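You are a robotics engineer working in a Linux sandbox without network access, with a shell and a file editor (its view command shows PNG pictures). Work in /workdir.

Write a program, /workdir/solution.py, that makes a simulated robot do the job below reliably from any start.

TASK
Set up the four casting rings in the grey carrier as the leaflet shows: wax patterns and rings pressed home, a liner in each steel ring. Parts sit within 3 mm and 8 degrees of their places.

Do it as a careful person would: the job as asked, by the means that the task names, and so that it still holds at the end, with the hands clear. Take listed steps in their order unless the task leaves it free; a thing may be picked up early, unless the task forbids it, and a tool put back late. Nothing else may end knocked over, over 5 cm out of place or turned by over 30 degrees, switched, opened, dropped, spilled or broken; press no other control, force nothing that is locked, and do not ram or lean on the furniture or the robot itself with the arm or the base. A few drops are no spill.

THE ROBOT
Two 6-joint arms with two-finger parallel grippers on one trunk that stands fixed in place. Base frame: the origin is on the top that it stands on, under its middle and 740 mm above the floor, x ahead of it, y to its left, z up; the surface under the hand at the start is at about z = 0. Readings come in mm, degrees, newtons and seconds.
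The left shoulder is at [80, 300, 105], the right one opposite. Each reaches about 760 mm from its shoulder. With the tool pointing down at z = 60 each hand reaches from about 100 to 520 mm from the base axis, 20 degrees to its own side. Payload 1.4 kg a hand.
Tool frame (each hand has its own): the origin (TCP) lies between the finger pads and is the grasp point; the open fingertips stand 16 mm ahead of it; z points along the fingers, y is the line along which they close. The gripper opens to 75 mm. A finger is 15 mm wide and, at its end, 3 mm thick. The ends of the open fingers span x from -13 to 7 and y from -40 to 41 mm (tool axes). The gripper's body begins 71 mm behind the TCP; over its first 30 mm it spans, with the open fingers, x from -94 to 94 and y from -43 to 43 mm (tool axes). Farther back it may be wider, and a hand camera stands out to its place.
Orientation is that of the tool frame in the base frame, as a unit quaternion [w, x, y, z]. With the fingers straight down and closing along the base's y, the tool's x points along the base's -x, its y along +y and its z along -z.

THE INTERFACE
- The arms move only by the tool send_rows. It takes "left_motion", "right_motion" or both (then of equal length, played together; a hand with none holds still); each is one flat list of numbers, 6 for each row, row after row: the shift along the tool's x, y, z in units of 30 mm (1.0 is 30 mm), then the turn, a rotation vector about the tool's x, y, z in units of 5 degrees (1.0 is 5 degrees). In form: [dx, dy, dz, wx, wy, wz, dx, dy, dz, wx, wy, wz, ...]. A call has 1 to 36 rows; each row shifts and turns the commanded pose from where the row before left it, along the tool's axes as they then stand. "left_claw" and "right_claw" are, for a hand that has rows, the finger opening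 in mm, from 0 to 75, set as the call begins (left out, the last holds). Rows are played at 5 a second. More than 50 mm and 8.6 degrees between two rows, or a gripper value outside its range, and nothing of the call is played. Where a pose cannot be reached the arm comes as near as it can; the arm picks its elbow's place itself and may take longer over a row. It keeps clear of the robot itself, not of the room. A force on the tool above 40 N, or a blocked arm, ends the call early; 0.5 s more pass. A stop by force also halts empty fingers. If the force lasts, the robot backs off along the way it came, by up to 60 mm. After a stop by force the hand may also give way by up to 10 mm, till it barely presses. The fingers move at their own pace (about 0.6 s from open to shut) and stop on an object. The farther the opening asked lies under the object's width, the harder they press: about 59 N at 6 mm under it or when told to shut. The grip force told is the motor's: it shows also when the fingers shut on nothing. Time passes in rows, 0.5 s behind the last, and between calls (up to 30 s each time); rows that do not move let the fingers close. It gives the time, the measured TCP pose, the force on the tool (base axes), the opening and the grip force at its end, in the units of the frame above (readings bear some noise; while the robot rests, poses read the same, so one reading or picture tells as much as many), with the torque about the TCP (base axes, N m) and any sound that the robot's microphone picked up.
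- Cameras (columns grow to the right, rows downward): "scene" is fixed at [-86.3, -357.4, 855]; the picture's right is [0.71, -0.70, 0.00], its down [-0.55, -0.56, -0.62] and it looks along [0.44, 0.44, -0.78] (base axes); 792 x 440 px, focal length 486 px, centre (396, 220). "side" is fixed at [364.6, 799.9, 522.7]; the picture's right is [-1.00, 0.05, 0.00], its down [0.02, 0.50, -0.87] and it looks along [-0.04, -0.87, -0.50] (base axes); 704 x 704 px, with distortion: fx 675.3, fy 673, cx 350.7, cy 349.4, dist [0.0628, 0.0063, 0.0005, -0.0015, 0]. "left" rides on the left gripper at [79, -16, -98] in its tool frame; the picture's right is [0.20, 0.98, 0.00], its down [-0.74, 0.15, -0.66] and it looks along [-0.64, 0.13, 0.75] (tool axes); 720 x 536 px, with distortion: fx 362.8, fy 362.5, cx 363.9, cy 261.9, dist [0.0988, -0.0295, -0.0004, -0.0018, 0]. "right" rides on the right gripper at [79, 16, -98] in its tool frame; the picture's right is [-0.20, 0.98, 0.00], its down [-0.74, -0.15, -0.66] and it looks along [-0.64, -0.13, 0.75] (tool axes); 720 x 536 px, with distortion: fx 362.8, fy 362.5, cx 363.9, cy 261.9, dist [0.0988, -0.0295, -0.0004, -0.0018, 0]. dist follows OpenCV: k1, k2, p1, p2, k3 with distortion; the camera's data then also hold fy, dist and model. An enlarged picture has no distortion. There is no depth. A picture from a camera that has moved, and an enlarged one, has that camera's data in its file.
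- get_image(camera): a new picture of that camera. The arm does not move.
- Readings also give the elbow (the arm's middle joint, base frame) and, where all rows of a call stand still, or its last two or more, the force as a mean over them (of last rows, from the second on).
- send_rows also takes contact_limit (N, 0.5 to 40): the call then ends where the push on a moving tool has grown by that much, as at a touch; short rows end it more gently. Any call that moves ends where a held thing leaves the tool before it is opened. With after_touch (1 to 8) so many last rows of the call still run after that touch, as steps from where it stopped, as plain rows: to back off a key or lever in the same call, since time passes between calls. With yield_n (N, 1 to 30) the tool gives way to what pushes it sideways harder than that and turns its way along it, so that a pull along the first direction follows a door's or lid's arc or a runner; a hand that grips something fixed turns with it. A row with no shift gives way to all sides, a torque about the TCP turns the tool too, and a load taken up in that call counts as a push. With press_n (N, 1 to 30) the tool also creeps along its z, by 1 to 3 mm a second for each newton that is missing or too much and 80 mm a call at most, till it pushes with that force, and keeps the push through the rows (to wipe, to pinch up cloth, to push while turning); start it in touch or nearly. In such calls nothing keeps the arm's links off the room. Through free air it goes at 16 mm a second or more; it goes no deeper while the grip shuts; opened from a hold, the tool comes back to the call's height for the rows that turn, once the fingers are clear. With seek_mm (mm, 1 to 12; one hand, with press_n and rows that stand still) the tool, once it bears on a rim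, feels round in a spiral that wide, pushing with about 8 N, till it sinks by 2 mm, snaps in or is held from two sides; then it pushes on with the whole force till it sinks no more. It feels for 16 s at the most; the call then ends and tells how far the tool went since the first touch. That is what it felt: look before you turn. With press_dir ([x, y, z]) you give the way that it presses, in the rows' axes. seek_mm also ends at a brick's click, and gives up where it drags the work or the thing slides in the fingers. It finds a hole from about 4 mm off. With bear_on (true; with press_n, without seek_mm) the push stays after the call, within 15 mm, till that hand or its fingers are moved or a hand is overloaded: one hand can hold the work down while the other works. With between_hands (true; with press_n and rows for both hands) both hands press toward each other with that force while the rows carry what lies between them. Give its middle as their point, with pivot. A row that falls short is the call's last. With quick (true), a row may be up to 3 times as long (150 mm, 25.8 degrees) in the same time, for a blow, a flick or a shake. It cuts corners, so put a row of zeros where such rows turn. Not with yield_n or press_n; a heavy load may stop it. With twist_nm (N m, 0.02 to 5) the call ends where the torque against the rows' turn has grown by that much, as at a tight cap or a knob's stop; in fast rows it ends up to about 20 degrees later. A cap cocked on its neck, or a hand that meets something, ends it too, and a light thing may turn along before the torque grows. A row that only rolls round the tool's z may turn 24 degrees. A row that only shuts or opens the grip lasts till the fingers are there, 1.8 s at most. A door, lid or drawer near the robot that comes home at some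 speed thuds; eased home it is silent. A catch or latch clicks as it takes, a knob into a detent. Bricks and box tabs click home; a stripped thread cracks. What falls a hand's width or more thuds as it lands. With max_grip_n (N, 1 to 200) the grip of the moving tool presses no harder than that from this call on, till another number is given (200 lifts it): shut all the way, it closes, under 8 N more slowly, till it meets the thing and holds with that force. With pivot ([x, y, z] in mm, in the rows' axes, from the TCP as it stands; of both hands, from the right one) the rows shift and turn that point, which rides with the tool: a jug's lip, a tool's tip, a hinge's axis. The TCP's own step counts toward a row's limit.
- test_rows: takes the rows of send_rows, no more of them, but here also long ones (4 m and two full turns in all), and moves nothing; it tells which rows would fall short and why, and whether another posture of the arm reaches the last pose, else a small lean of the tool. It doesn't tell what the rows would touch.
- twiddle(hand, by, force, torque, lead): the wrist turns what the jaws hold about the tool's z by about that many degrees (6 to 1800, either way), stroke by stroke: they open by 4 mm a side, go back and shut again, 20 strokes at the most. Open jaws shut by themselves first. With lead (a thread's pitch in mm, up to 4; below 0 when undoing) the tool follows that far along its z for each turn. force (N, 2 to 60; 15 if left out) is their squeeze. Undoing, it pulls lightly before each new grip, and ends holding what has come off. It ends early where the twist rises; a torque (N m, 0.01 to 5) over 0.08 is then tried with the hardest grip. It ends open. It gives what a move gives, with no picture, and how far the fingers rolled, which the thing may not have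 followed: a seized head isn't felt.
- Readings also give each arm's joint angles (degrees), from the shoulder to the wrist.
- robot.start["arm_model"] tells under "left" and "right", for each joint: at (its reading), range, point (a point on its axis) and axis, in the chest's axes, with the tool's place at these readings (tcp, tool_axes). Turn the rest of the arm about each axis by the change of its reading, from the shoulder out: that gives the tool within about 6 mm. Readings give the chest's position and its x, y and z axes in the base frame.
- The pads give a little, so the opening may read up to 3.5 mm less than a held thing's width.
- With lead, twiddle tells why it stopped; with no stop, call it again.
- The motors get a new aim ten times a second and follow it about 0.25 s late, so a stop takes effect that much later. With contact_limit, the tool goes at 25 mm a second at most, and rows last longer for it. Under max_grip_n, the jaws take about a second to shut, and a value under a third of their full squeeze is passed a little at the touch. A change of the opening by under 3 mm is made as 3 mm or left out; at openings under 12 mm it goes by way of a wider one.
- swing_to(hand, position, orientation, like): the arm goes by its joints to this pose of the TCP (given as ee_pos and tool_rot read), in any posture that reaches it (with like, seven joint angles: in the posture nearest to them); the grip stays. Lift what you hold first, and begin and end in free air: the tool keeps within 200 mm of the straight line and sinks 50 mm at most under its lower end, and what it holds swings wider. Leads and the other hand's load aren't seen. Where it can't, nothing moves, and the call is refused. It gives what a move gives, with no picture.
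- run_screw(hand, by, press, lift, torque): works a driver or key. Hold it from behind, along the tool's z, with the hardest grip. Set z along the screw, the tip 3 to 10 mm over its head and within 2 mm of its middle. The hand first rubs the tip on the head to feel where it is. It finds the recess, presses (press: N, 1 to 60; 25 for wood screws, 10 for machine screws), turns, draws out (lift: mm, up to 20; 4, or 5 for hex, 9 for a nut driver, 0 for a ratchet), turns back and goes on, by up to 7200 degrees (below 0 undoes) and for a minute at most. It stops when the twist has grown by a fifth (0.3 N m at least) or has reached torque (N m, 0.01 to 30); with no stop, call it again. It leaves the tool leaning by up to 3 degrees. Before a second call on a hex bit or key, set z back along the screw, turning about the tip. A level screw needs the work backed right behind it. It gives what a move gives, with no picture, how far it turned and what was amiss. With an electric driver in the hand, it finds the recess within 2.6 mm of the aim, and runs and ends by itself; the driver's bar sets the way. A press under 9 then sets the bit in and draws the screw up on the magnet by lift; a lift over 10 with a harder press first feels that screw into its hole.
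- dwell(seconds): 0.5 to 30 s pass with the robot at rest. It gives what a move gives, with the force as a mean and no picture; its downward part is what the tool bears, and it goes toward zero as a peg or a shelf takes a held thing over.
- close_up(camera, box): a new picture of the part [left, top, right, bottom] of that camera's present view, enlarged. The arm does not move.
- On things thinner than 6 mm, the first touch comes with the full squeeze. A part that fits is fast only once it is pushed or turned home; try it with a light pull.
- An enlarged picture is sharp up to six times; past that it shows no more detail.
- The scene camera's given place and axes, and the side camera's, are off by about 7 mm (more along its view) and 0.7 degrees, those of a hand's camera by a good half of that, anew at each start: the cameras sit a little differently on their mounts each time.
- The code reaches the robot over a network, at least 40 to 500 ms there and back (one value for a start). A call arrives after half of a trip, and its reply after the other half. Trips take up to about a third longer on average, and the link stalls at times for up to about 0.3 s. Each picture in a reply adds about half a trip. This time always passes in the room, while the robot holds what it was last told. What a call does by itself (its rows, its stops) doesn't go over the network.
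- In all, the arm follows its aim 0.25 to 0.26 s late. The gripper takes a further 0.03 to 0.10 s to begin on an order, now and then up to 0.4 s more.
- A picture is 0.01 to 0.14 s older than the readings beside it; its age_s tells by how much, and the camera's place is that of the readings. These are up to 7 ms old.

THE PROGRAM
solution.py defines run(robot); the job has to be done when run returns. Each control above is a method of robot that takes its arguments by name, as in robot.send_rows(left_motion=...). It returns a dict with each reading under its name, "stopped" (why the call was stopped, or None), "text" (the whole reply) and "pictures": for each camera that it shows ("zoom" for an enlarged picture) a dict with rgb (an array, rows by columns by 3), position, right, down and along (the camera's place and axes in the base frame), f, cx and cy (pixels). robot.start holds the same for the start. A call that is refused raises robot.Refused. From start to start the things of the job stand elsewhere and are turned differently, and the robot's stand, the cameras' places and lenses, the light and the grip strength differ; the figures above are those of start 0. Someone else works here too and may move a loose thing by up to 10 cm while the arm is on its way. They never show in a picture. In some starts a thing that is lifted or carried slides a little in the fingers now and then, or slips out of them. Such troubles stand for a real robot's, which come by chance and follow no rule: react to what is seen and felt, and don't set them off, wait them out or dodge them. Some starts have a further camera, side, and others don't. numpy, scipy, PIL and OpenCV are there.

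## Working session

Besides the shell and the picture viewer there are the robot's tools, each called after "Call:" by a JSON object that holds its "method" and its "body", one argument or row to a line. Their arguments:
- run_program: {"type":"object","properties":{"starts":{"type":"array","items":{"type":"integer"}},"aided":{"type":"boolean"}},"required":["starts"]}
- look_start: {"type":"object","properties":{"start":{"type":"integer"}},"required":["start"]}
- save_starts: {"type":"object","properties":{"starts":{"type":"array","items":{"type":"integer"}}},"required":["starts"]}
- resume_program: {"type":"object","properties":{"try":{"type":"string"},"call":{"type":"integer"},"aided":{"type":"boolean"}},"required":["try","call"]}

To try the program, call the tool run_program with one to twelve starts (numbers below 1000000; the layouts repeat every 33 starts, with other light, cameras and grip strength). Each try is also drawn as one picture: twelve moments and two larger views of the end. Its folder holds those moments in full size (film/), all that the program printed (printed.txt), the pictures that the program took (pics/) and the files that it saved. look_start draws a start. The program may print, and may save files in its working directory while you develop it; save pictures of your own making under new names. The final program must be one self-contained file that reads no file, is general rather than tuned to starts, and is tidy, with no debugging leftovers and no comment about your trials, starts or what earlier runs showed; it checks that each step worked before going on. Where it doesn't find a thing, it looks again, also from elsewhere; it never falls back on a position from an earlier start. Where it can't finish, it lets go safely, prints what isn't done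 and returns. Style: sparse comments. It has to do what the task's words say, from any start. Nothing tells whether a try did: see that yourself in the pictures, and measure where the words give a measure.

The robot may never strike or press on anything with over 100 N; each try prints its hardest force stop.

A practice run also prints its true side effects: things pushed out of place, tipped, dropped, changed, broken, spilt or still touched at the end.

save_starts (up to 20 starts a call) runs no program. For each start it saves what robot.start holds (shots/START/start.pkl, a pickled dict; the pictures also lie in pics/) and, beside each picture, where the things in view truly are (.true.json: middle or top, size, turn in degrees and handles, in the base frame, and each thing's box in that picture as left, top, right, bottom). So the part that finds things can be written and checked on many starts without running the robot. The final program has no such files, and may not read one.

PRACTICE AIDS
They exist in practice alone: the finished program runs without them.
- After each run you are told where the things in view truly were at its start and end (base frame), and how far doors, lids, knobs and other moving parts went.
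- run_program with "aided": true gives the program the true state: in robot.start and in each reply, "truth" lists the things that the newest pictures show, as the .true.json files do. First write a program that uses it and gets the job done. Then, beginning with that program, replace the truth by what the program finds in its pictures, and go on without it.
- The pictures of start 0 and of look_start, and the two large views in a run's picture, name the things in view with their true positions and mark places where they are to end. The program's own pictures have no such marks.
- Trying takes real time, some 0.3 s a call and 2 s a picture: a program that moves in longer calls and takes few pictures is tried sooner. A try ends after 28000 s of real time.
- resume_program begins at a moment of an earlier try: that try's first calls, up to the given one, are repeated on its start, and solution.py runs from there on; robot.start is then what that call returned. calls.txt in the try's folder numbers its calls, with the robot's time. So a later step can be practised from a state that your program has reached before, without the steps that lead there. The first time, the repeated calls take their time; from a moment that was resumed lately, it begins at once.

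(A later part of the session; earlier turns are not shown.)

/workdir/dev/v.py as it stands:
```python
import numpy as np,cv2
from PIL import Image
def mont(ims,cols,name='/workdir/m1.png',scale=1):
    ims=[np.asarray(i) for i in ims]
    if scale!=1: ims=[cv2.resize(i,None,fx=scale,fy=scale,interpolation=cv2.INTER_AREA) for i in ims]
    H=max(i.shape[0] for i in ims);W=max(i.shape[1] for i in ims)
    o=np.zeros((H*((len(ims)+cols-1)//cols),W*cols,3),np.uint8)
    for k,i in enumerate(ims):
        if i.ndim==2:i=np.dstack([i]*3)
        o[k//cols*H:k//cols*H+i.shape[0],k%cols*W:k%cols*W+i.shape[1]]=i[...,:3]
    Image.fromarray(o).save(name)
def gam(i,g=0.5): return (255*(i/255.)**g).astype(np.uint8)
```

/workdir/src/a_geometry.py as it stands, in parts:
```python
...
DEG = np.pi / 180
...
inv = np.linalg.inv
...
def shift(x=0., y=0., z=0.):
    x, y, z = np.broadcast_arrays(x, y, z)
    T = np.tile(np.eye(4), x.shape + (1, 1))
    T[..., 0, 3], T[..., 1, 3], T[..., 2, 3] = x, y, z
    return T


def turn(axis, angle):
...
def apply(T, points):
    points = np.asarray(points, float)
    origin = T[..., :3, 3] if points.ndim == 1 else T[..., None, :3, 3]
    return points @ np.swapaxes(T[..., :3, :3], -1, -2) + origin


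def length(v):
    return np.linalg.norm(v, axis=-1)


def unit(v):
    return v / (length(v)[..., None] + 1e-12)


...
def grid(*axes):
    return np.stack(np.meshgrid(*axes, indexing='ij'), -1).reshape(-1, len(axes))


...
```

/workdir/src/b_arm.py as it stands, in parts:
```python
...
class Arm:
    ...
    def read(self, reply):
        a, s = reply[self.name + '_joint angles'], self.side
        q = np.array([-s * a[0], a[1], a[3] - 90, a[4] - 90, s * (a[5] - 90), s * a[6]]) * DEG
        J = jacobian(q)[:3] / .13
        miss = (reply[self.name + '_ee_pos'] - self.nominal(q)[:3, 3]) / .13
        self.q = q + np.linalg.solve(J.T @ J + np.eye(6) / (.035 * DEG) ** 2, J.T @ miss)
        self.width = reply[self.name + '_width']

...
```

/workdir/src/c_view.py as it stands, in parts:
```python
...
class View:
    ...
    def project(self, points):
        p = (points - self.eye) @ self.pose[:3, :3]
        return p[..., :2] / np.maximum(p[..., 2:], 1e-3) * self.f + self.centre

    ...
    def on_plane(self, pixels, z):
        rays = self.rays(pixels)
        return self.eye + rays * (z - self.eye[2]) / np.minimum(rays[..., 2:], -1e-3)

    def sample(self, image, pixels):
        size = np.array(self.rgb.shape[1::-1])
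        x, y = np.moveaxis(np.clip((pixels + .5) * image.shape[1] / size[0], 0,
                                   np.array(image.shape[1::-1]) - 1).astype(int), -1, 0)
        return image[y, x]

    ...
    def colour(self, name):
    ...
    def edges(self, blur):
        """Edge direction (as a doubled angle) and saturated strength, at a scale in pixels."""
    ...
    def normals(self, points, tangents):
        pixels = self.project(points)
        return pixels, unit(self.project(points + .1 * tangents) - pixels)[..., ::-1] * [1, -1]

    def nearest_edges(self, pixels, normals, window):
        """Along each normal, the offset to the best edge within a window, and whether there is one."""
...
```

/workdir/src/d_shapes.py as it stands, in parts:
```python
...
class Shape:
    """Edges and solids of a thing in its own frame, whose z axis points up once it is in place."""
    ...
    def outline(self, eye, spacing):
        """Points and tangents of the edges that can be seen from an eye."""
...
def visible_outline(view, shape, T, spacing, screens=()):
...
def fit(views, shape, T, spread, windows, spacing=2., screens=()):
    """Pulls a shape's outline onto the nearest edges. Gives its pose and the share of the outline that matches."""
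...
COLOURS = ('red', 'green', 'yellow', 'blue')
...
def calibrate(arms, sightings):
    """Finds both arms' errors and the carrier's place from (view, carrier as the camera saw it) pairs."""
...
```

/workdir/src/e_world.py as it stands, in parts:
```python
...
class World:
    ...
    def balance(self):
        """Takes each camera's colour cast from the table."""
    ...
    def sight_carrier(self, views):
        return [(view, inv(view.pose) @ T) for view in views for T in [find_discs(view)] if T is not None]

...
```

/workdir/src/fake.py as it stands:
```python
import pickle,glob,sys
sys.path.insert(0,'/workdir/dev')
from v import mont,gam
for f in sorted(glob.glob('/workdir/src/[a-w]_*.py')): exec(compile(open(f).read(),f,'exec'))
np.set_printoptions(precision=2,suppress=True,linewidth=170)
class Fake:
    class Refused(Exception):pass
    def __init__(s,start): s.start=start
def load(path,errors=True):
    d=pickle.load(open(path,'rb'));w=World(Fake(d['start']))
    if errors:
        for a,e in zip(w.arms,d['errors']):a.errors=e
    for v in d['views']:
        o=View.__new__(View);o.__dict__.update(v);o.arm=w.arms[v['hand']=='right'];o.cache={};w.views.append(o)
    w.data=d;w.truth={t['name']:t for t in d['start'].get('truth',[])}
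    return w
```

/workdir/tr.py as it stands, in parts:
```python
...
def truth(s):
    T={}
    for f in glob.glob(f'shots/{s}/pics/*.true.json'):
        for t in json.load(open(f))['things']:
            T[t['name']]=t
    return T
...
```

Call:
{"method": "run_program", "body": {
  "starts": [6,9,10,25],
  "aided": true
}}

```text
start 6: the program ran to its end; ended at 566 s after 190 calls; force stops 0; side effects: none; picture: runs/015_start6/film.png
truly, at the start (base frame, mm): ring carrier middle [295.0, 39.0, 7.0], turned -95.0 degrees; red sprue base middle [367.0, 306.0, 11.0], turned -7.0 degrees; small ring liner middle [171.0, -82.0, 25.0], turned 147.0 degrees; green sprue base middle [508.0, 306.0, 11.0], turned -168.0 degrees; yellow sprue base middle [76.0, 151.0, 11.0], turned 8.0 degrees; blue sprue base middle [317.0, 206.0, 11.0], turned 60.0 degrees; large ring liner middle [457.0, -256.0, 25.0], turned -103.0 degrees; red wax pattern middle [491.0, 160.0, 4.0], turned 1.0 degrees; small steel ring middle [324.0, -159.0, 17.0], turned 74.0 degrees; green wax pattern middle [171.0, 260.0, 4.0], turned 34.0 degrees; green silicone ring middle [432.0, 38.0, 20.0], turned -102.0 degrees; yellow wax pattern middle [426.0, -122.0, 6.0], turned -49.0 degrees; yellow silicone ring middle [328.0, -274.0, 27.0], turned 85.0 degrees; blue wax pattern middle [171.0, 74.0, 7.0], turned 172.0 degrees; large steel ring middle [183.0, -234.0, 27.0], turned -7.0 degrees; green post middle [442.0, -338.0, 53.0], turned -90.0 degrees
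truly, at the end (base frame, mm): ring carrier middle [295.0, 39.0, 7.0], turned -95.0 degrees; red sprue base middle [367.0, 306.0, 11.0], turned -7.0 degrees; small ring liner middle [171.0, -82.0, 25.0], turned 147.0 degrees; green sprue base middle [508.0, 306.0, 11.0], turned -168.0 degrees; yellow sprue base middle [76.0, 151.0, 11.0], turned 8.0 degrees; blue sprue base middle [317.0, 206.0, 11.0], turned 60.0 degrees; large ring liner middle [457.0, -256.0, 25.0], turned -103.0 degrees; red wax pattern middle [491.0, 160.0, 4.0], turned 1.0 degrees; small steel ring middle [324.0, -159.0, 17.0], turned 74.0 degrees; green silicone ring middle [432.0, 38.0, 20.0], turned -102.0 degrees; yellow wax pattern middle [426.0, -122.0, 6.0], turned -49.0 degrees; yellow silicone ring middle [328.0, -274.0, 27.0], turned 85.0 degrees; blue wax pattern middle [171.0, 74.0, 7.0], turned 172.0 degrees; large steel ring middle [183.0, -234.0, 27.0], turned -7.0 degrees; black mounting plate middle [249.0, -450.0, 6.0], turned -90.0 degrees; yellow lower model middle [253.0, -350.0, 12.0], turned -90.0 degrees
51 345.7803783416748

start 9: the program ran to its end; ended at 568 s after 199 calls; force stops 0; side effects: none; picture: runs/015_start9/film.png
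truly, at the start (base frame, mm): ring carrier middle [217.0, 33.0, 7.0], turned 152.0 degrees; red sprue base middle [499.0, 376.0, 11.0], turned 78.0 degrees; small ring liner middle [437.0, 83.0, 25.0], turned -72.0 degrees; green sprue base middle [339.0, 379.0, 11.0], turned -111.0 degrees; yellow sprue base middle [243.0, 306.0, 11.0], turned 101.0 degrees; blue sprue base middle [188.0, 207.0, 11.0], turned 3.0 degrees; large ring liner middle [144.0, -178.0, 25.0], turned -109.0 degrees; red wax pattern middle [408.0, 35.0, 4.0], turned -33.0 degrees; small steel ring middle [279.0, -141.0, 17.0], turned 130.0 degrees; green wax pattern middle [446.0, 173.0, 4.0], turned 20.0 degrees; green silicone ring middle [390.0, -56.0, 20.0], turned -27.0 degrees; yellow wax pattern middle [353.0, 292.0, 6.0], turned 158.0 degrees; yellow silicone ring middle [530.0, -170.0, 27.0], turned 37.0 degrees; blue wax pattern middle [282.0, 281.0, 7.0], turned 97.0 degrees; large steel ring middle [320.0, 190.0, 27.0], turned 80.0 degrees; red post middle [442.0, -290.0, 53.0], turned -90.0 degrees
truly, at the end (base frame, mm): ring carrier middle [217.0, 33.0, 7.0], turned 152.0 degrees; red sprue base middle [499.0, 376.0, 11.0], turned 78.0 degrees; small ring liner middle [437.0, 83.0, 25.0], turned -72.0 degrees; green sprue base middle [339.0, 379.0, 11.0], turned -111.0 degrees; yellow sprue base middle [243.0, 306.0, 11.0], turned 101.0 degrees; blue sprue base middle [188.0, 207.0, 11.0], turned 3.0 degrees; large ring liner middle [175.0, -91.0, 25.0], turned -109.0 degrees; red wax pattern middle [408.0, 35.0, 4.0], turned -33.0 degrees; small steel ring middle [279.0, -141.0, 17.0], turned 130.0 degrees; green wax pattern middle [446.0, 173.0, 4.0], turned 20.0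 degrees; green silicone ring middle [390.0, -56.0, 20.0], turned -27.0 degrees; yellow wax pattern middle [353.0, 292.0, 6.0], turned 158.0 degrees; yellow silicone ring middle [530.0, -170.0, 27.0], turned 37.0 degrees; blue wax pattern middle [282.0, 281.0, 7.0], turned 97.0 degrees; large steel ring middle [320.0, 190.0, 27.0], turned 80.0 degrees; black mounting plate middle [249.0, -350.0, 6.0], turned -90.0 degrees
55 356.28300070762634

start 10: the program ran to its end; ended at 420 s after 149 calls; force stops 0; side effects: none; picture: runs/015_start10/film.png
truly, at the start (base frame, mm): ring carrier middle [270.0, 192.0, 7.0], turned -94.0 degrees; red sprue base middle [347.0, 316.0, 11.0], turned -62.0 degrees; small ring liner middle [264.0, 53.0, 25.0], turned 68.0 degrees; green sprue base middle [505.0, 510.0, 11.0], turned 23.0 degrees; yellow sprue base middle [292.0, 498.0, 11.0], turned -2.0 degrees; blue sprue base middle [164.0, 360.0, 11.0], turned 4.0 degrees; large ring liner middle [406.0, -51.0, 25.0], turned 123.0 degrees; red wax pattern middle [387.0, 130.0, 4.0], turned -119.0 degrees; small steel ring middle [462.0, 171.0, 17.0], turned -21.0 degrees; green wax pattern middle [435.0, 538.0, 4.0], turned -32.0 degrees; green silicone ring middle [154.0, 66.0, 20.0], turned 109.0 degrees; yellow wax pattern middle [228.0, 408.0, 6.0], turned -177.0 degrees; yellow silicone ring middle [257.0, -33.0, 27.0], turned -131.0 degrees; blue wax pattern middle [376.0, 253.0, 7.0], turned 30.0 degrees; large steel ring middle [47.0, 119.0, 27.0], turned 52.0 degrees; incisal pin middle [439.0, -237.0, 49.0], turned -90.0 degrees
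truly, at the end (base frame, mm): ring carrier middle [270.0, 192.0, 7.0], turned -94.0 degrees; red sprue base middle [347.0, 316.0, 11.0], turned -62.0 degrees; small ring liner middle [264.0, 53.0, 25.0], turned 68.0 degrees; green sprue base middle [505.0, 510.0, 11.0], turned 23.0 degrees; yellow sprue base middle [292.0, 498.0, 11.0], turned -2.0 degrees; blue sprue base middle [164.0, 360.0, 11.0], turned 4.0 degrees; large ring liner middle [406.0, -51.0, 25.0], turned 123.0 degrees; red wax pattern middle [387.0, 130.0, 4.0], turned -119.0 degrees; small steel ring middle [462.0, 171.0, 17.0], turned -21.0 degrees; green wax pattern middle [435.0, 538.0, 4.0], turned -32.0 degrees; green silicone ring middle [154.0, 66.0, 20.0], turned 109.0 degrees; yellow wax pattern middle [228.0, 408.0, 6.0], turned -177.0 degrees; yellow silicone ring middle [257.0, -33.0, 27.0], turned -131.0 degrees; blue wax pattern middle [376.0, 253.0, 7.0], turned 30.0 degrees; large steel ring middle [47.0, 119.0, 27.0], turned 52.0 degrees; articulator frame middle [307.0, -375.0, 11.0], turned -90.0 degrees
50 255.87575697898865

start 25: the program ran to its end; ended at 417 s after 157 calls; force stops 0; side effects: none; picture: runs/015_start25/film.png
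truly, at the start (base frame, mm): ring carrier middle [256.0, 449.0, 7.0], turned -109.0 degrees; red sprue base middle [385.0, 720.0, 11.0], turned -126.0 degrees; small ring liner middle [169.0, 295.0, 25.0], turned 26.0 degrees; green sprue base middle [151.0, 596.0, 11.0], turned -96.0 degrees; yellow sprue base middle [320.0, 604.0, 11.0], turned -136.0 degrees; blue sprue base middle [285.0, 702.0, 11.0], turned 172.0 degrees; large ring liner middle [477.0, 139.0, 25.0], turned -51.0 degrees; red wax pattern middle [214.0, 607.0, 4.0], turned -126.0 degrees; small steel ring middle [301.0, 215.0, 17.0], turned 106.0 degrees; green wax pattern middle [424.0, 653.0, 4.0], turned 43.0 degrees; green silicone ring middle [304.0, 298.0, 20.0], turned -167.0 degrees; yellow wax pattern middle [138.0, 670.0, 6.0], turned -70.0 degrees; yellow silicone ring middle [442.0, 277.0, 27.0], turned -45.0 degrees; blue wax pattern middle [438.0, 564.0, 18.0], turned -166.0 degrees; large steel ring middle [190.0, 180.0, 27.0], turned -134.0 degrees; upper arm middle [376.0, -390.0, 8.0], turned -90.0 degrees
truly, at the end (base frame, mm): ring carrier middle [256.0, 449.0, 7.0], turned -109.0 degrees; red sprue base middle [385.0, 720.0, 11.0], turned -126.0 degrees; small ring liner middle [169.0, 295.0, 25.0], turned 26.0 degrees; green sprue base middle [151.0, 596.0, 11.0], turned -96.0 degrees; yellow sprue base middle [320.0, 604.0, 11.0], turned -136.0 degrees; blue sprue base middle [285.0, 702.0, 11.0], turned 172.0 degrees; large ring liner middle [477.0, 139.0, 25.0], turned -51.0 degrees; red wax pattern middle [214.0, 607.0, 4.0], turned -126.0 degrees; small steel ring middle [301.0, 215.0, 17.0], turned 106.0 degrees; green wax pattern middle [424.0, 653.0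, 4.0], turned 43.0 degrees; green silicone ring middle [304.0, 298.0, 20.0], turned -167.0 degrees; yellow wax pattern middle [138.0, 670.0, 6.0], turned -70.0 degrees; yellow silicone ring middle [442.0, 277.0, 27.0], turned -45.0 degrees; blue wax pattern middle [438.0, 564.0, 18.0], turned -166.0 degrees; large steel ring middle [190.0, 180.0, 27.0], turned -134.0 degrees; purple bite record middle [250.0, -410.0, 4.0], turned -90.0 degrees
55 256.0508749485016
```

```bash
cd /workdir/src; cat > /tmp/t.py <<'E'
exec(open('/workdir/src/fake.py').read())
P={c:[] for c in COLOURS};B=[]
for s in (6,9,10,25):
    w=load(f'/workdir/runs/015_start{s}/out.pkl');n=w.data['n']
    S=w.sight_carrier(w.views[:n]) if not w.balance() else 0
    car,m=calibrate(w.arms,S);print(s,[sum(v.arm is a for v,_ in S) for a in w.arms],np.percentile(m,[50,90,100]))
    for v,t in zip(w.views[n:],w.data['tags']):
        if 'wax' in t:
            c=t.split()[0];m=ndimage.binary_opening(v.colour(c),iterations=3);y,x=np.array(ndimage.center_of_mass(m)).astype(int) if m.any() else (270,360)
            P[c].append(gam(cv2.getRectSubPix(v.rgb,(420,420),(int(x),int(y))),.7))
        elif s==6 and 'base' not in t:B.append(gam(v.rgb,.7))
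mont(sum([P[c][:4]+P[c][-3:] for c in COLOURS],[]),7,scale=.62)
mont(B,4,name='/workdir/m2.png',scale=.6)
E
python3 /tmp/t.py
```

```text
6 [13, 11] [1.41 1.97 2.58]
9 [11, 15] [1.03 1.47 2.71]
10 [10, 13] [1.47 2.78 2.9 ]
25 [9, 5] [1.19 1.63 2.  ]
```

View /workdir/m1.png

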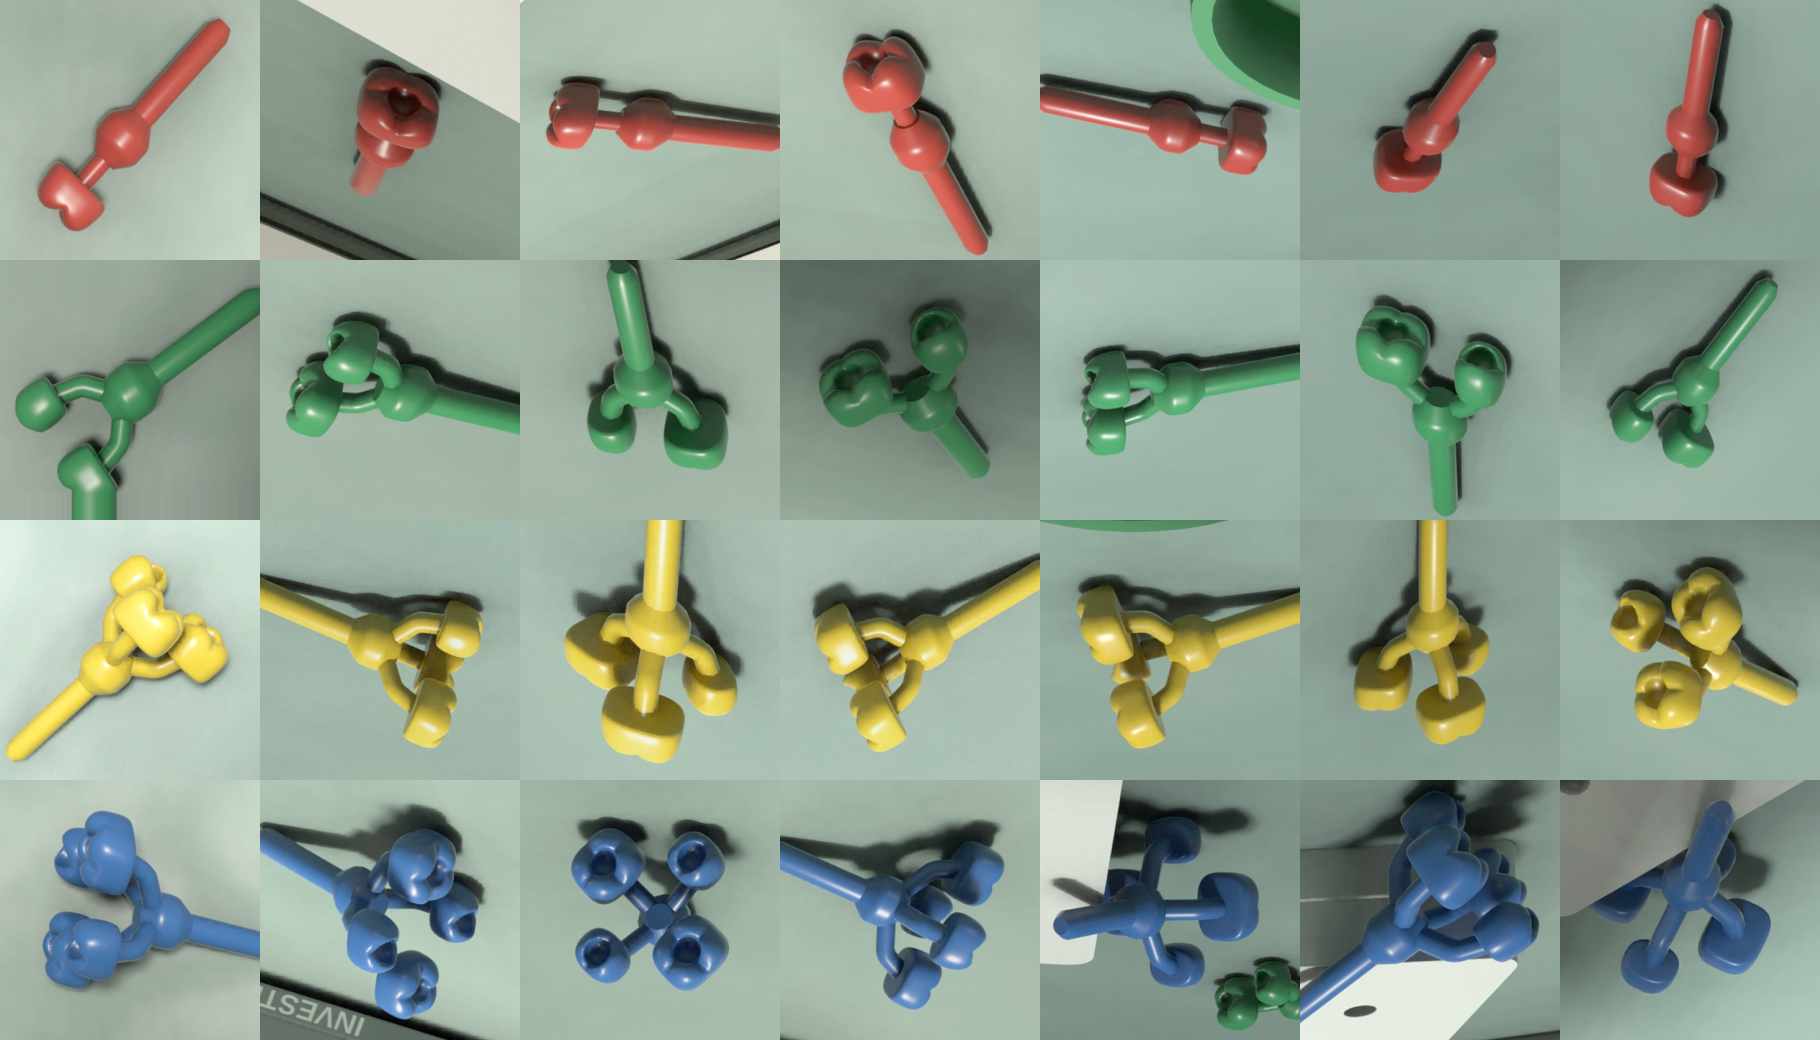

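View /workdir/m2.png

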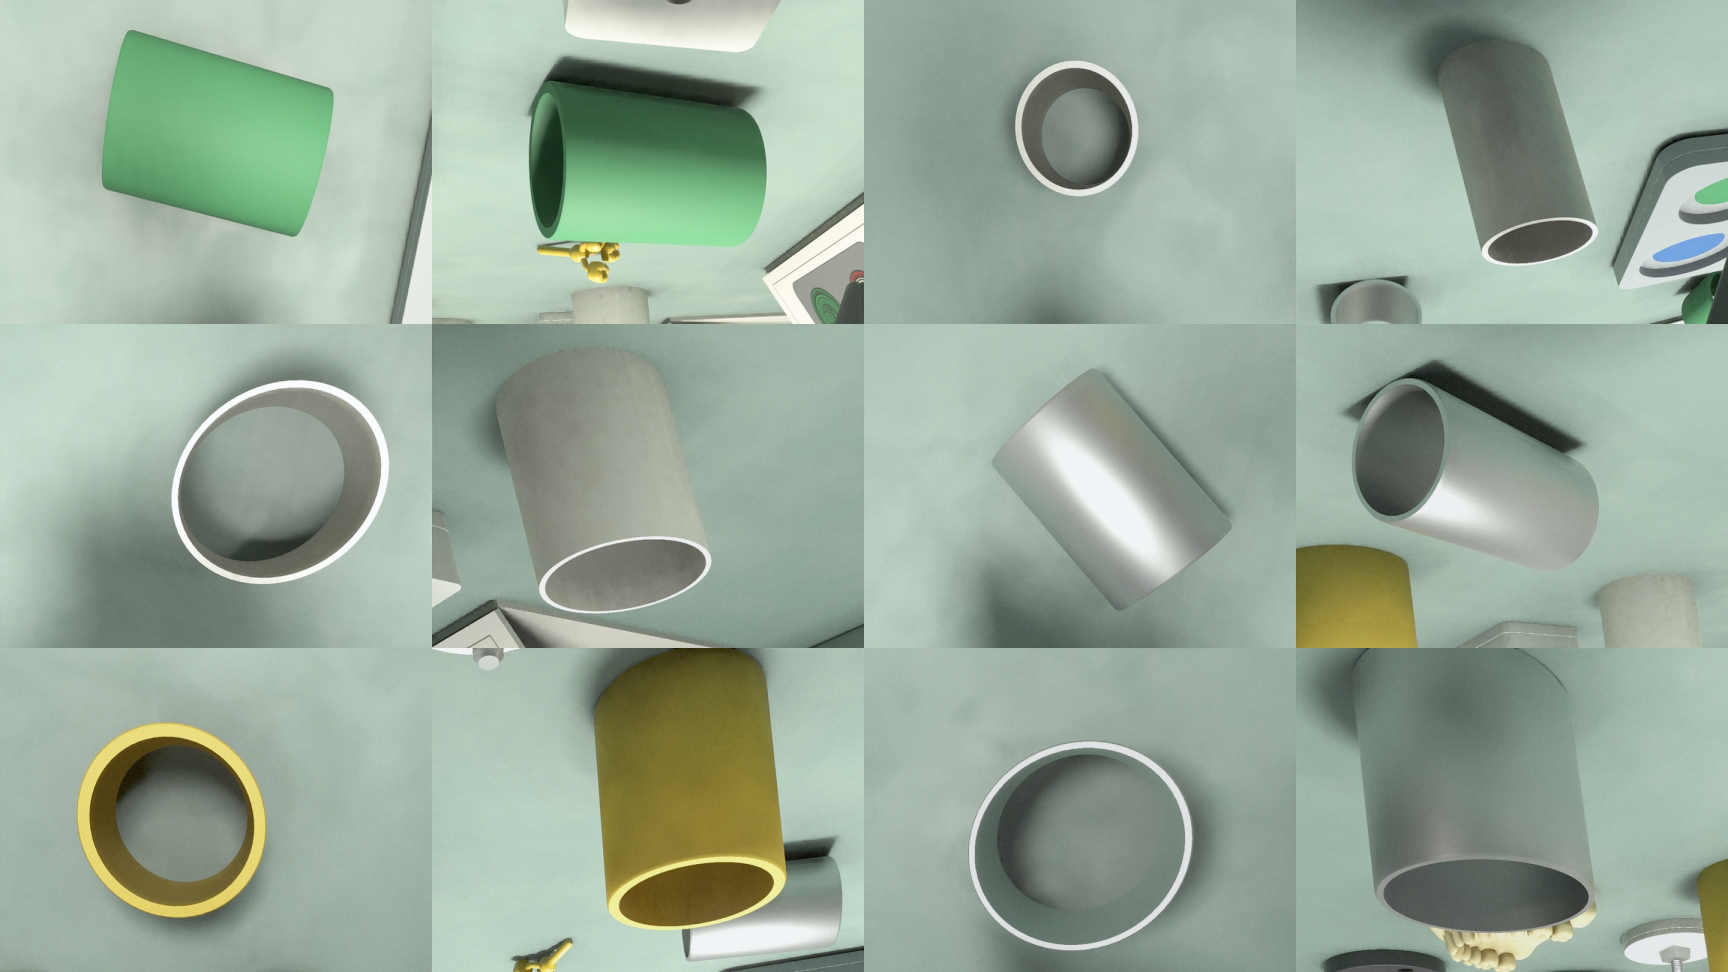

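```bash
cd /workdir/src; cat > /tmp/t.py <<'E'
exec(open('/workdir/src/fake.py').read())
import collections
def base(R,p):
    h,ri,ht,rt,rh,rc=p
    return Shape(circles=[(0,0,h,R),(0,0,h,R-ri),(0,0,ht,rt),(0,0,ht,rh),(0,0,0,R)],walls=[(R,0,R,h),(rc,10,rt,ht)],solids=[(0,R,0,3),(R-ri,R,0,h),(0,rc,0,10),(0,rt,0,ht)])
def tube(R,L,p):
    return Shape(circles=[(0,0,z,r) for z in (0,L) for r in (R,R-p[0])],walls=[(R,0,R,L)],solids=[(R-p[0],R,0,L)])
G=collections.defaultdict(list)
for s in (6,9):
    w=load(f'/workdir/runs/015_start{s}/out.pkl');n=w.data['n'];off=w.data['carrier'][:3,3]-w.truth['ring carrier']['centre']
    for v,t in zip(w.views[n:],w.data['tags']):
        if 'wax' in t or w.truth[t]['tilt']:continue
        R,L=w.truth[t]['size'][0]/2,w.truth[t]['size'][2]
        sh=base(R,[14,2.3,22,5.3,3,10]) if 'base' in t else tube(R,L,[2.5 if 'sil' in t else 1.4])
        T=shift(*(np.array(w.truth[t]['centre'])+off)[:2]);pts,tan=sh.outline(apply(inv(T),v.eye),3);px,nn=v.normals(apply(T,pts),tan)
        g=grid(np.arange(-14,14.1,1),np.arange(-14,14.1,1),[0]);E=v.sample(v.edges(3),v.project(apply(T,pts)+g[:,None]));sc=(E*np.c_[nn[:,0]**2-nn[:,1]**2,2*nn[:,0]*nn[:,1]]).sum(-1).mean(-1)
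        T,sh_=fit([v],sh,shift(*g[sc.argmax()])@T,[5,5,2,.005,.005,.001],(2,1.2,.8,.5,.3),1.)
        print(t,T[2,3].round(1),round(sh_,2),end='; ')
        if sh_>.4:G[t].append((v,T,R,L))
print()
th=np.linspace(0,6.28,120);ims=[]
for t,S in G.items():
    R,L=S[0][2:];rs=np.arange(.5,R+1.5,.05);zs=np.arange(-1,25,.1) if 'base' in t else np.arange(L-3,L+3,.1)
    M=0
    for v,T,_,_ in S:
        im=cv2.GaussianBlur(v.rgb.astype('f4'),(0,0),.8);gy,gx=np.gradient(np.log(im+20),axis=(0,1));g=np.sqrt(np.sqrt((gx*gx+gy*gy).sum(-1)))
        P=np.stack(np.broadcast_arrays(rs[None,:,None]*np.cos(th),rs[None,:,None]*np.sin(th),zs[:,None,None]),-1)
        u=v.project(apply(T,P.reshape(-1,3))).reshape(-1,120,2).astype('f4');M=M+np.concatenate([cv2.remap(g,a,None,1).mean(1) for a in np.array_split(u,20)]).reshape(len(zs),len(rs))
    pk=(M==ndimage.maximum_filter(M,(15,12)));i,j=np.nonzero(pk);o=np.argsort(-M[i,j])[:7 if 'base' in t else 2]
    print(t,len(S),R,[(round(float(rs[j[k]]),2),round(float(zs[i[k]]),1),round(float(M[i[k],j[k]]/len(S)),2)) for k in o])
E
python3 /tmp/t.py
```

```text
red sprue base 3.1 0.5; red sprue base 3.6 0.63; green sprue base 2.9 0.58; green sprue base 0.3 0.41; yellow sprue base 2.5 0.53; yellow sprue base 0.5 0.35; blue sprue base 3.5 0.69; blue sprue base 2.9 0.7; small ring liner 3.6 0.97; small ring liner 2.0 0.92; large ring liner 3.6 0.99; large ring liner 2.3 0.89; yellow silicone ring -4.1 0.64; yellow silicone ring 2.1 0.64; large steel ring -1.3 0.96; large steel ring 0.5 0.55; red sprue base 2.5 0.57; red sprue base 0.8 0.47; small ring liner 3.4 0.97; small ring liner 2.0 0.89; green sprue base 2.6 0.73; green sprue base 0.9 0.51; yellow sprue base 3.4 0.67; yellow sprue base 0.4 0.45; blue sprue base 2.3 0.75; blue sprue base 1.6 0.44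; large steel ring -1.4 0.98; large steel ring 1.3 0.67; large ring liner 0.0 0.0; large ring liner 1.1 0.08; yellow silicone ring -1.0 0.53; yellow silicone ring 0.9 0.68; 
red sprue base 4 21.5 [(19.05, 14.1, 0.53), (5.7, 19.0, 0.51), (3.55, 19.1, 0.5), (3.5, 22.1, 0.5), (18.8, 17.0, 0.46), (18.9, 15.6, 0.46), (3.5, 21.1, 0.46)]
green sprue base 4 24.5 [(5.6, 22.1, 0.54), (3.5, 22.1, 0.54), (21.8, 17.0, 0.52), (21.9, 15.5, 0.46), (3.5, 21.0, 0.45), (3.55, 19.4, 0.43), (5.7, 18.7, 0.42)]
yellow sprue base 3 27.0 [(5.6, 22.1, 0.55), (24.25, 17.0, 0.53), (3.5, 22.1, 0.53), (26.75, 16.9, 0.5), (24.35, 15.7, 0.5), (5.7, 18.5, 0.49), (24.55, 13.9, 0.49)]
blue sprue base 4 29.5 [(5.6, 20.8, 0.53), (3.5, 20.8, 0.51), (27.05, 14.0, 0.51), (3.55, 19.1, 0.5), (5.7, 19.1, 0.5), (26.85, 15.6, 0.46), (10.95, 4.7, 0.46)]
small ring liner 4 14.5 [(13.0, 50.0, 0.86), (14.55, 50.0, 0.57)]
large ring liner 2 22.5 [(21.0, 50.0, 0.71), (22.55, 50.0, 0.61)]
yellow silicone ring 4 22.5 [(19.6, 54.0, 0.63), (22.7, 54.0, 0.42)]
large steel ring 4 25.0 [(23.55, 54.0, 0.7), (25.0, 54.0, 0.48)]
```

```bash
cd /workdir/src; cat > /tmp/t.py <<'E'
exec(open('/workdir/src/fake.py').read())
import collections
def base(p):
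    R,h,ri,ht,rt,rh=p
    return [(h,R),(h,R-ri),(ht,rt),(ht,rh),(0,R)],[(0,R,0,3),(R-ri,R,0,h),(0,9,0,10),(0,rt,0,ht)]
def tube(p):
    R,L,w=p;return [(L,R),(L,R-w),(0,R),(0,R-w)],[(R-w,R,0,L)]
def shape(f,p,only=None):
    c,s=f(p);return Shape(circles=[(0,0,*a) for k,a in enumerate(c) if only in(None,k)],solids=s)
G=collections.defaultdict(list)
for s in (6,9):
    w=load(f'/workdir/runs/015_start{s}/out.pkl');n=w.data['n'];off=w.data['carrier'][:3,3]-w.truth['ring carrier']['centre']
    for v,t in zip(w.views[n:],w.data['tags']):
        if 'wax' in t or w.truth[t]['tilt'] or (s==9 and t=='large ring liner'):continue
        G[t].append([v,shift(*(np.array(w.truth[t]['centre'])+off)[:2]),s,w.truth[t]['size']])
ims=[]
for t,S in G.items():
    R,L=S[0][3][0]/2,S[0][3][2];f,p=(base,np.array([R,17,2.6,22,5.6,3.5])) if 'base' in t else (tube,np.array([R,L,2.9 if 'sil' in t else 1.5]))
    for a in S:
        v,T=a[:2];sh=shape(f,p);pts,tan=sh.outline(apply(inv(T),v.eye),3);px,nn=v.normals(apply(T,pts),tan)
        g=grid(np.arange(-14,14.1,.7),np.arange(-14,14.1,.7),[0]);E=v.sample(v.edges(3),v.project(apply(T,pts)+g[:,None]));sc=(E*np.c_[nn[:,0]**2-nn[:,1]**2,2*nn[:,0]*nn[:,1]]).sum(-1).mean(-1)
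        a[1]=shift(*g[sc.argmax()])@T
    x=np.r_[p,np.zeros(3*len(S))];k=len(p)
    for win in (1.2,1,.7,.5,.35,.3):
        M=[]
        for i,(v,T,_,_) in enumerate(S):
            Ti=shift(*x[k+3*i:k+3*i+3])@T
            for j,(z,r) in enumerate(f(x[:k])[0]):
                pts,tan=visible_outline(v,shape(f,x[:k],j),Ti,1.)
                if len(pts)<3:continue
                px,nn=v.normals(apply(Ti,pts),tan);o,ok=v.nearest_edges(px,nn,max(1.8,win*v.f/length(T[:3,3]-v.eye)));M.append((i,j,pts[ok,:2]/r,(px+o[:,None]*nn)[ok],nn[ok]))
        def res(x):
            c=f(x[:k])[0];return np.concatenate([((S[i][0].project(apply(shift(*x[k+3*i:k+3*i+3])@S[i][1],np.c_[d*c[j][1],np.full(len(d),c[j][0])]))-e)*nn).sum(1) for i,j,d,e,nn in M]+[x[k+2::3]*3])
        r=least_squares(res,x,loss='soft_l1',f_scale=.5);x=r.x
    print(t,x[:k],'z',x[k+2::3],'med',np.median(abs(r.fun)).round(2),'xy',np.array([x[k+3*i:k+3*i+2]+S[i][1][:2,3] for i in range(len(S))]).ravel())
    if t=='green sprue base':
        for i,(v,T,_,_) in enumerate(S):
            im=gam(v.rgb,.7).copy();Ti=shift(*x[k+3*i:k+3*i+3])@T
            for u in v.project(apply(Ti,visible_outline(v,shape(f,x[:k]),Ti,2.)[0])):cv2.circle(im,u.round().astype(int).tolist(),1,(255,0,0),-1)
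            c=v.project(apply(Ti,[0,0,12]));ims.append(cv2.getRectSubPix(im,(450,450),tuple(c)))
mont(ims,4)
E
python3 /tmp/t.py
```

```text
red sprue base [21.54 17.08  2.48 22.13  5.65  3.56] z [ 0.02  0.37 -0.47  0.63] med 0.11 xy [375.69 293.34 376.82 295.02 505.81 366.38 507.3  366.26]
green sprue base [24.53 17.    2.48 22.03  5.65  3.56] z [ 0.01  0.08 -0.14  1.2 ] med 0.1 xy [516.15 288.29 517.57 288.78 346.36 373.86 346.78 372.75]
yellow sprue base [27.09 17.08  2.49 22.11  5.66  3.56] z [-0.98  0.29  0.06  0.19] med 0.11 xy [ 79.32 149.71  79.04 148.11 250.85 301.54 250.43 302.29]
blue sprue base [29.46 17.11  2.47 22.15  5.63  3.55] z [ 0.93 -0.03 -0.14 -0.04] med 0.1 xy [322.24 194.83 322.13 194.3  192.17 202.69 192.8  203.04]
small ring liner [14.81 50.19  1.5 ] z [-0.22  0.79 -0.01  0.78] med 0.16 xy [164.67 -87.95 167.52 -87.88 439.45  75.34 440.58  74.08]
large ring liner [22.89 50.14  1.5 ] z [-0.1   1.23] med 0.24 xy [ 446.55 -271.45  446.53 -272.34]
yellow silicone ring [22.37 54.21  2.76] z [-0.31  1.07 -0.01  0.65] med 0.21 xy [ 316.29 -285.41  316.84 -283.15  529.9  -181.37  529.57 -179.75]
large steel ring [24.83 54.24  1.41] z [-0.02  0.28 -0.41  0.95] med 0.17 xy [ 174.22 -239.91  173.61 -241.28  324.71  183.29  325.95  185.2 ]
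```

```bash
cd /workdir/src; cat > /tmp/t.py <<'E'
exec(open('/workdir/src/fake.py').read())
ims=[]
for s in (9,10):
    w=load(f'/workdir/runs/015_start{s}/out.pkl');n=w.data['n'];w.balance();off=w.data['carrier'][:3,3]-w.truth['ring carrier']['centre']
    for c,tilt in zip(COLOURS,(87,87,77,72)):
        V=[v for v,t in zip(w.views[n:],w.data['tags']) if t==c+' wax pattern']
        v=V[0];lab,k=ndimage.label(v.colour(c));m=lab==np.bincount(lab[lab>0]).argmax()
        P=v.on_plane(np.argwhere(m)[:,::-1],4);mid=P.mean(0);d=np.linalg.svd(P-mid,full_matrices=False)[2][0];t=(P-mid)@d
        if t.max()>-t.min():d=-d;t=-t
        tip=P[t<t.min()+.6].mean(0);st=P[(t>t.min()+12)&(t<t.min()+14)].mean(0);d=unit(st-tip)
        tip=v.on_plane(v.project(tip),1.7)
        sh=Shape(walls=[(2,2,2,16.5)],circles=[(0,0,0,1.2)],solids=[(0,2,1,17)])
        T=shift(*tip)@turn(Z,np.arctan2(d[1],d[0]))@turn(Y,tilt*DEG)
        T,q=fit([v],sh,T,[2,2,.01,.0001,.0001,.1],(1.5,1,.5,.3),.5)
        print(s,c,round(q,2),np.round(unit(v.eye-tip)@T[:3,:3],2))
        a,b=np.meshgrid(np.arange(-15,15,.1),np.arange(-2,39,.1));u=v.project(apply(T,np.c_[0*a.ravel(),a.ravel(),b.ravel()])).reshape(*a.shape,2).astype('f4')
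        im=gam(cv2.remap(v.rgb,u,None,1),.8);im[20::50,::3]=0;im[::3,::50]=0;ims.append(cv2.resize(im,None,fx=1.4,fy=1.4))
mont(ims,4)
E
python3 /tmp/t.py
```

```text
9 red 0.91 [-0.99 -0.06  0.16]
9 green 0.92 [-0.99 -0.04  0.1 ]
9 yellow 0.92 [-0.95 -0.08  0.29]
9 blue 0.97 [-0.93  0.01  0.38]
10 red 0.91 [-0.99 -0.    0.17]
10 green 0.7 [-0.98 -0.06  0.16]
10 yellow 0.93 [-0.95 -0.07  0.3 ]
10 blue 0.96 [-0.95 -0.02  0.32]
```

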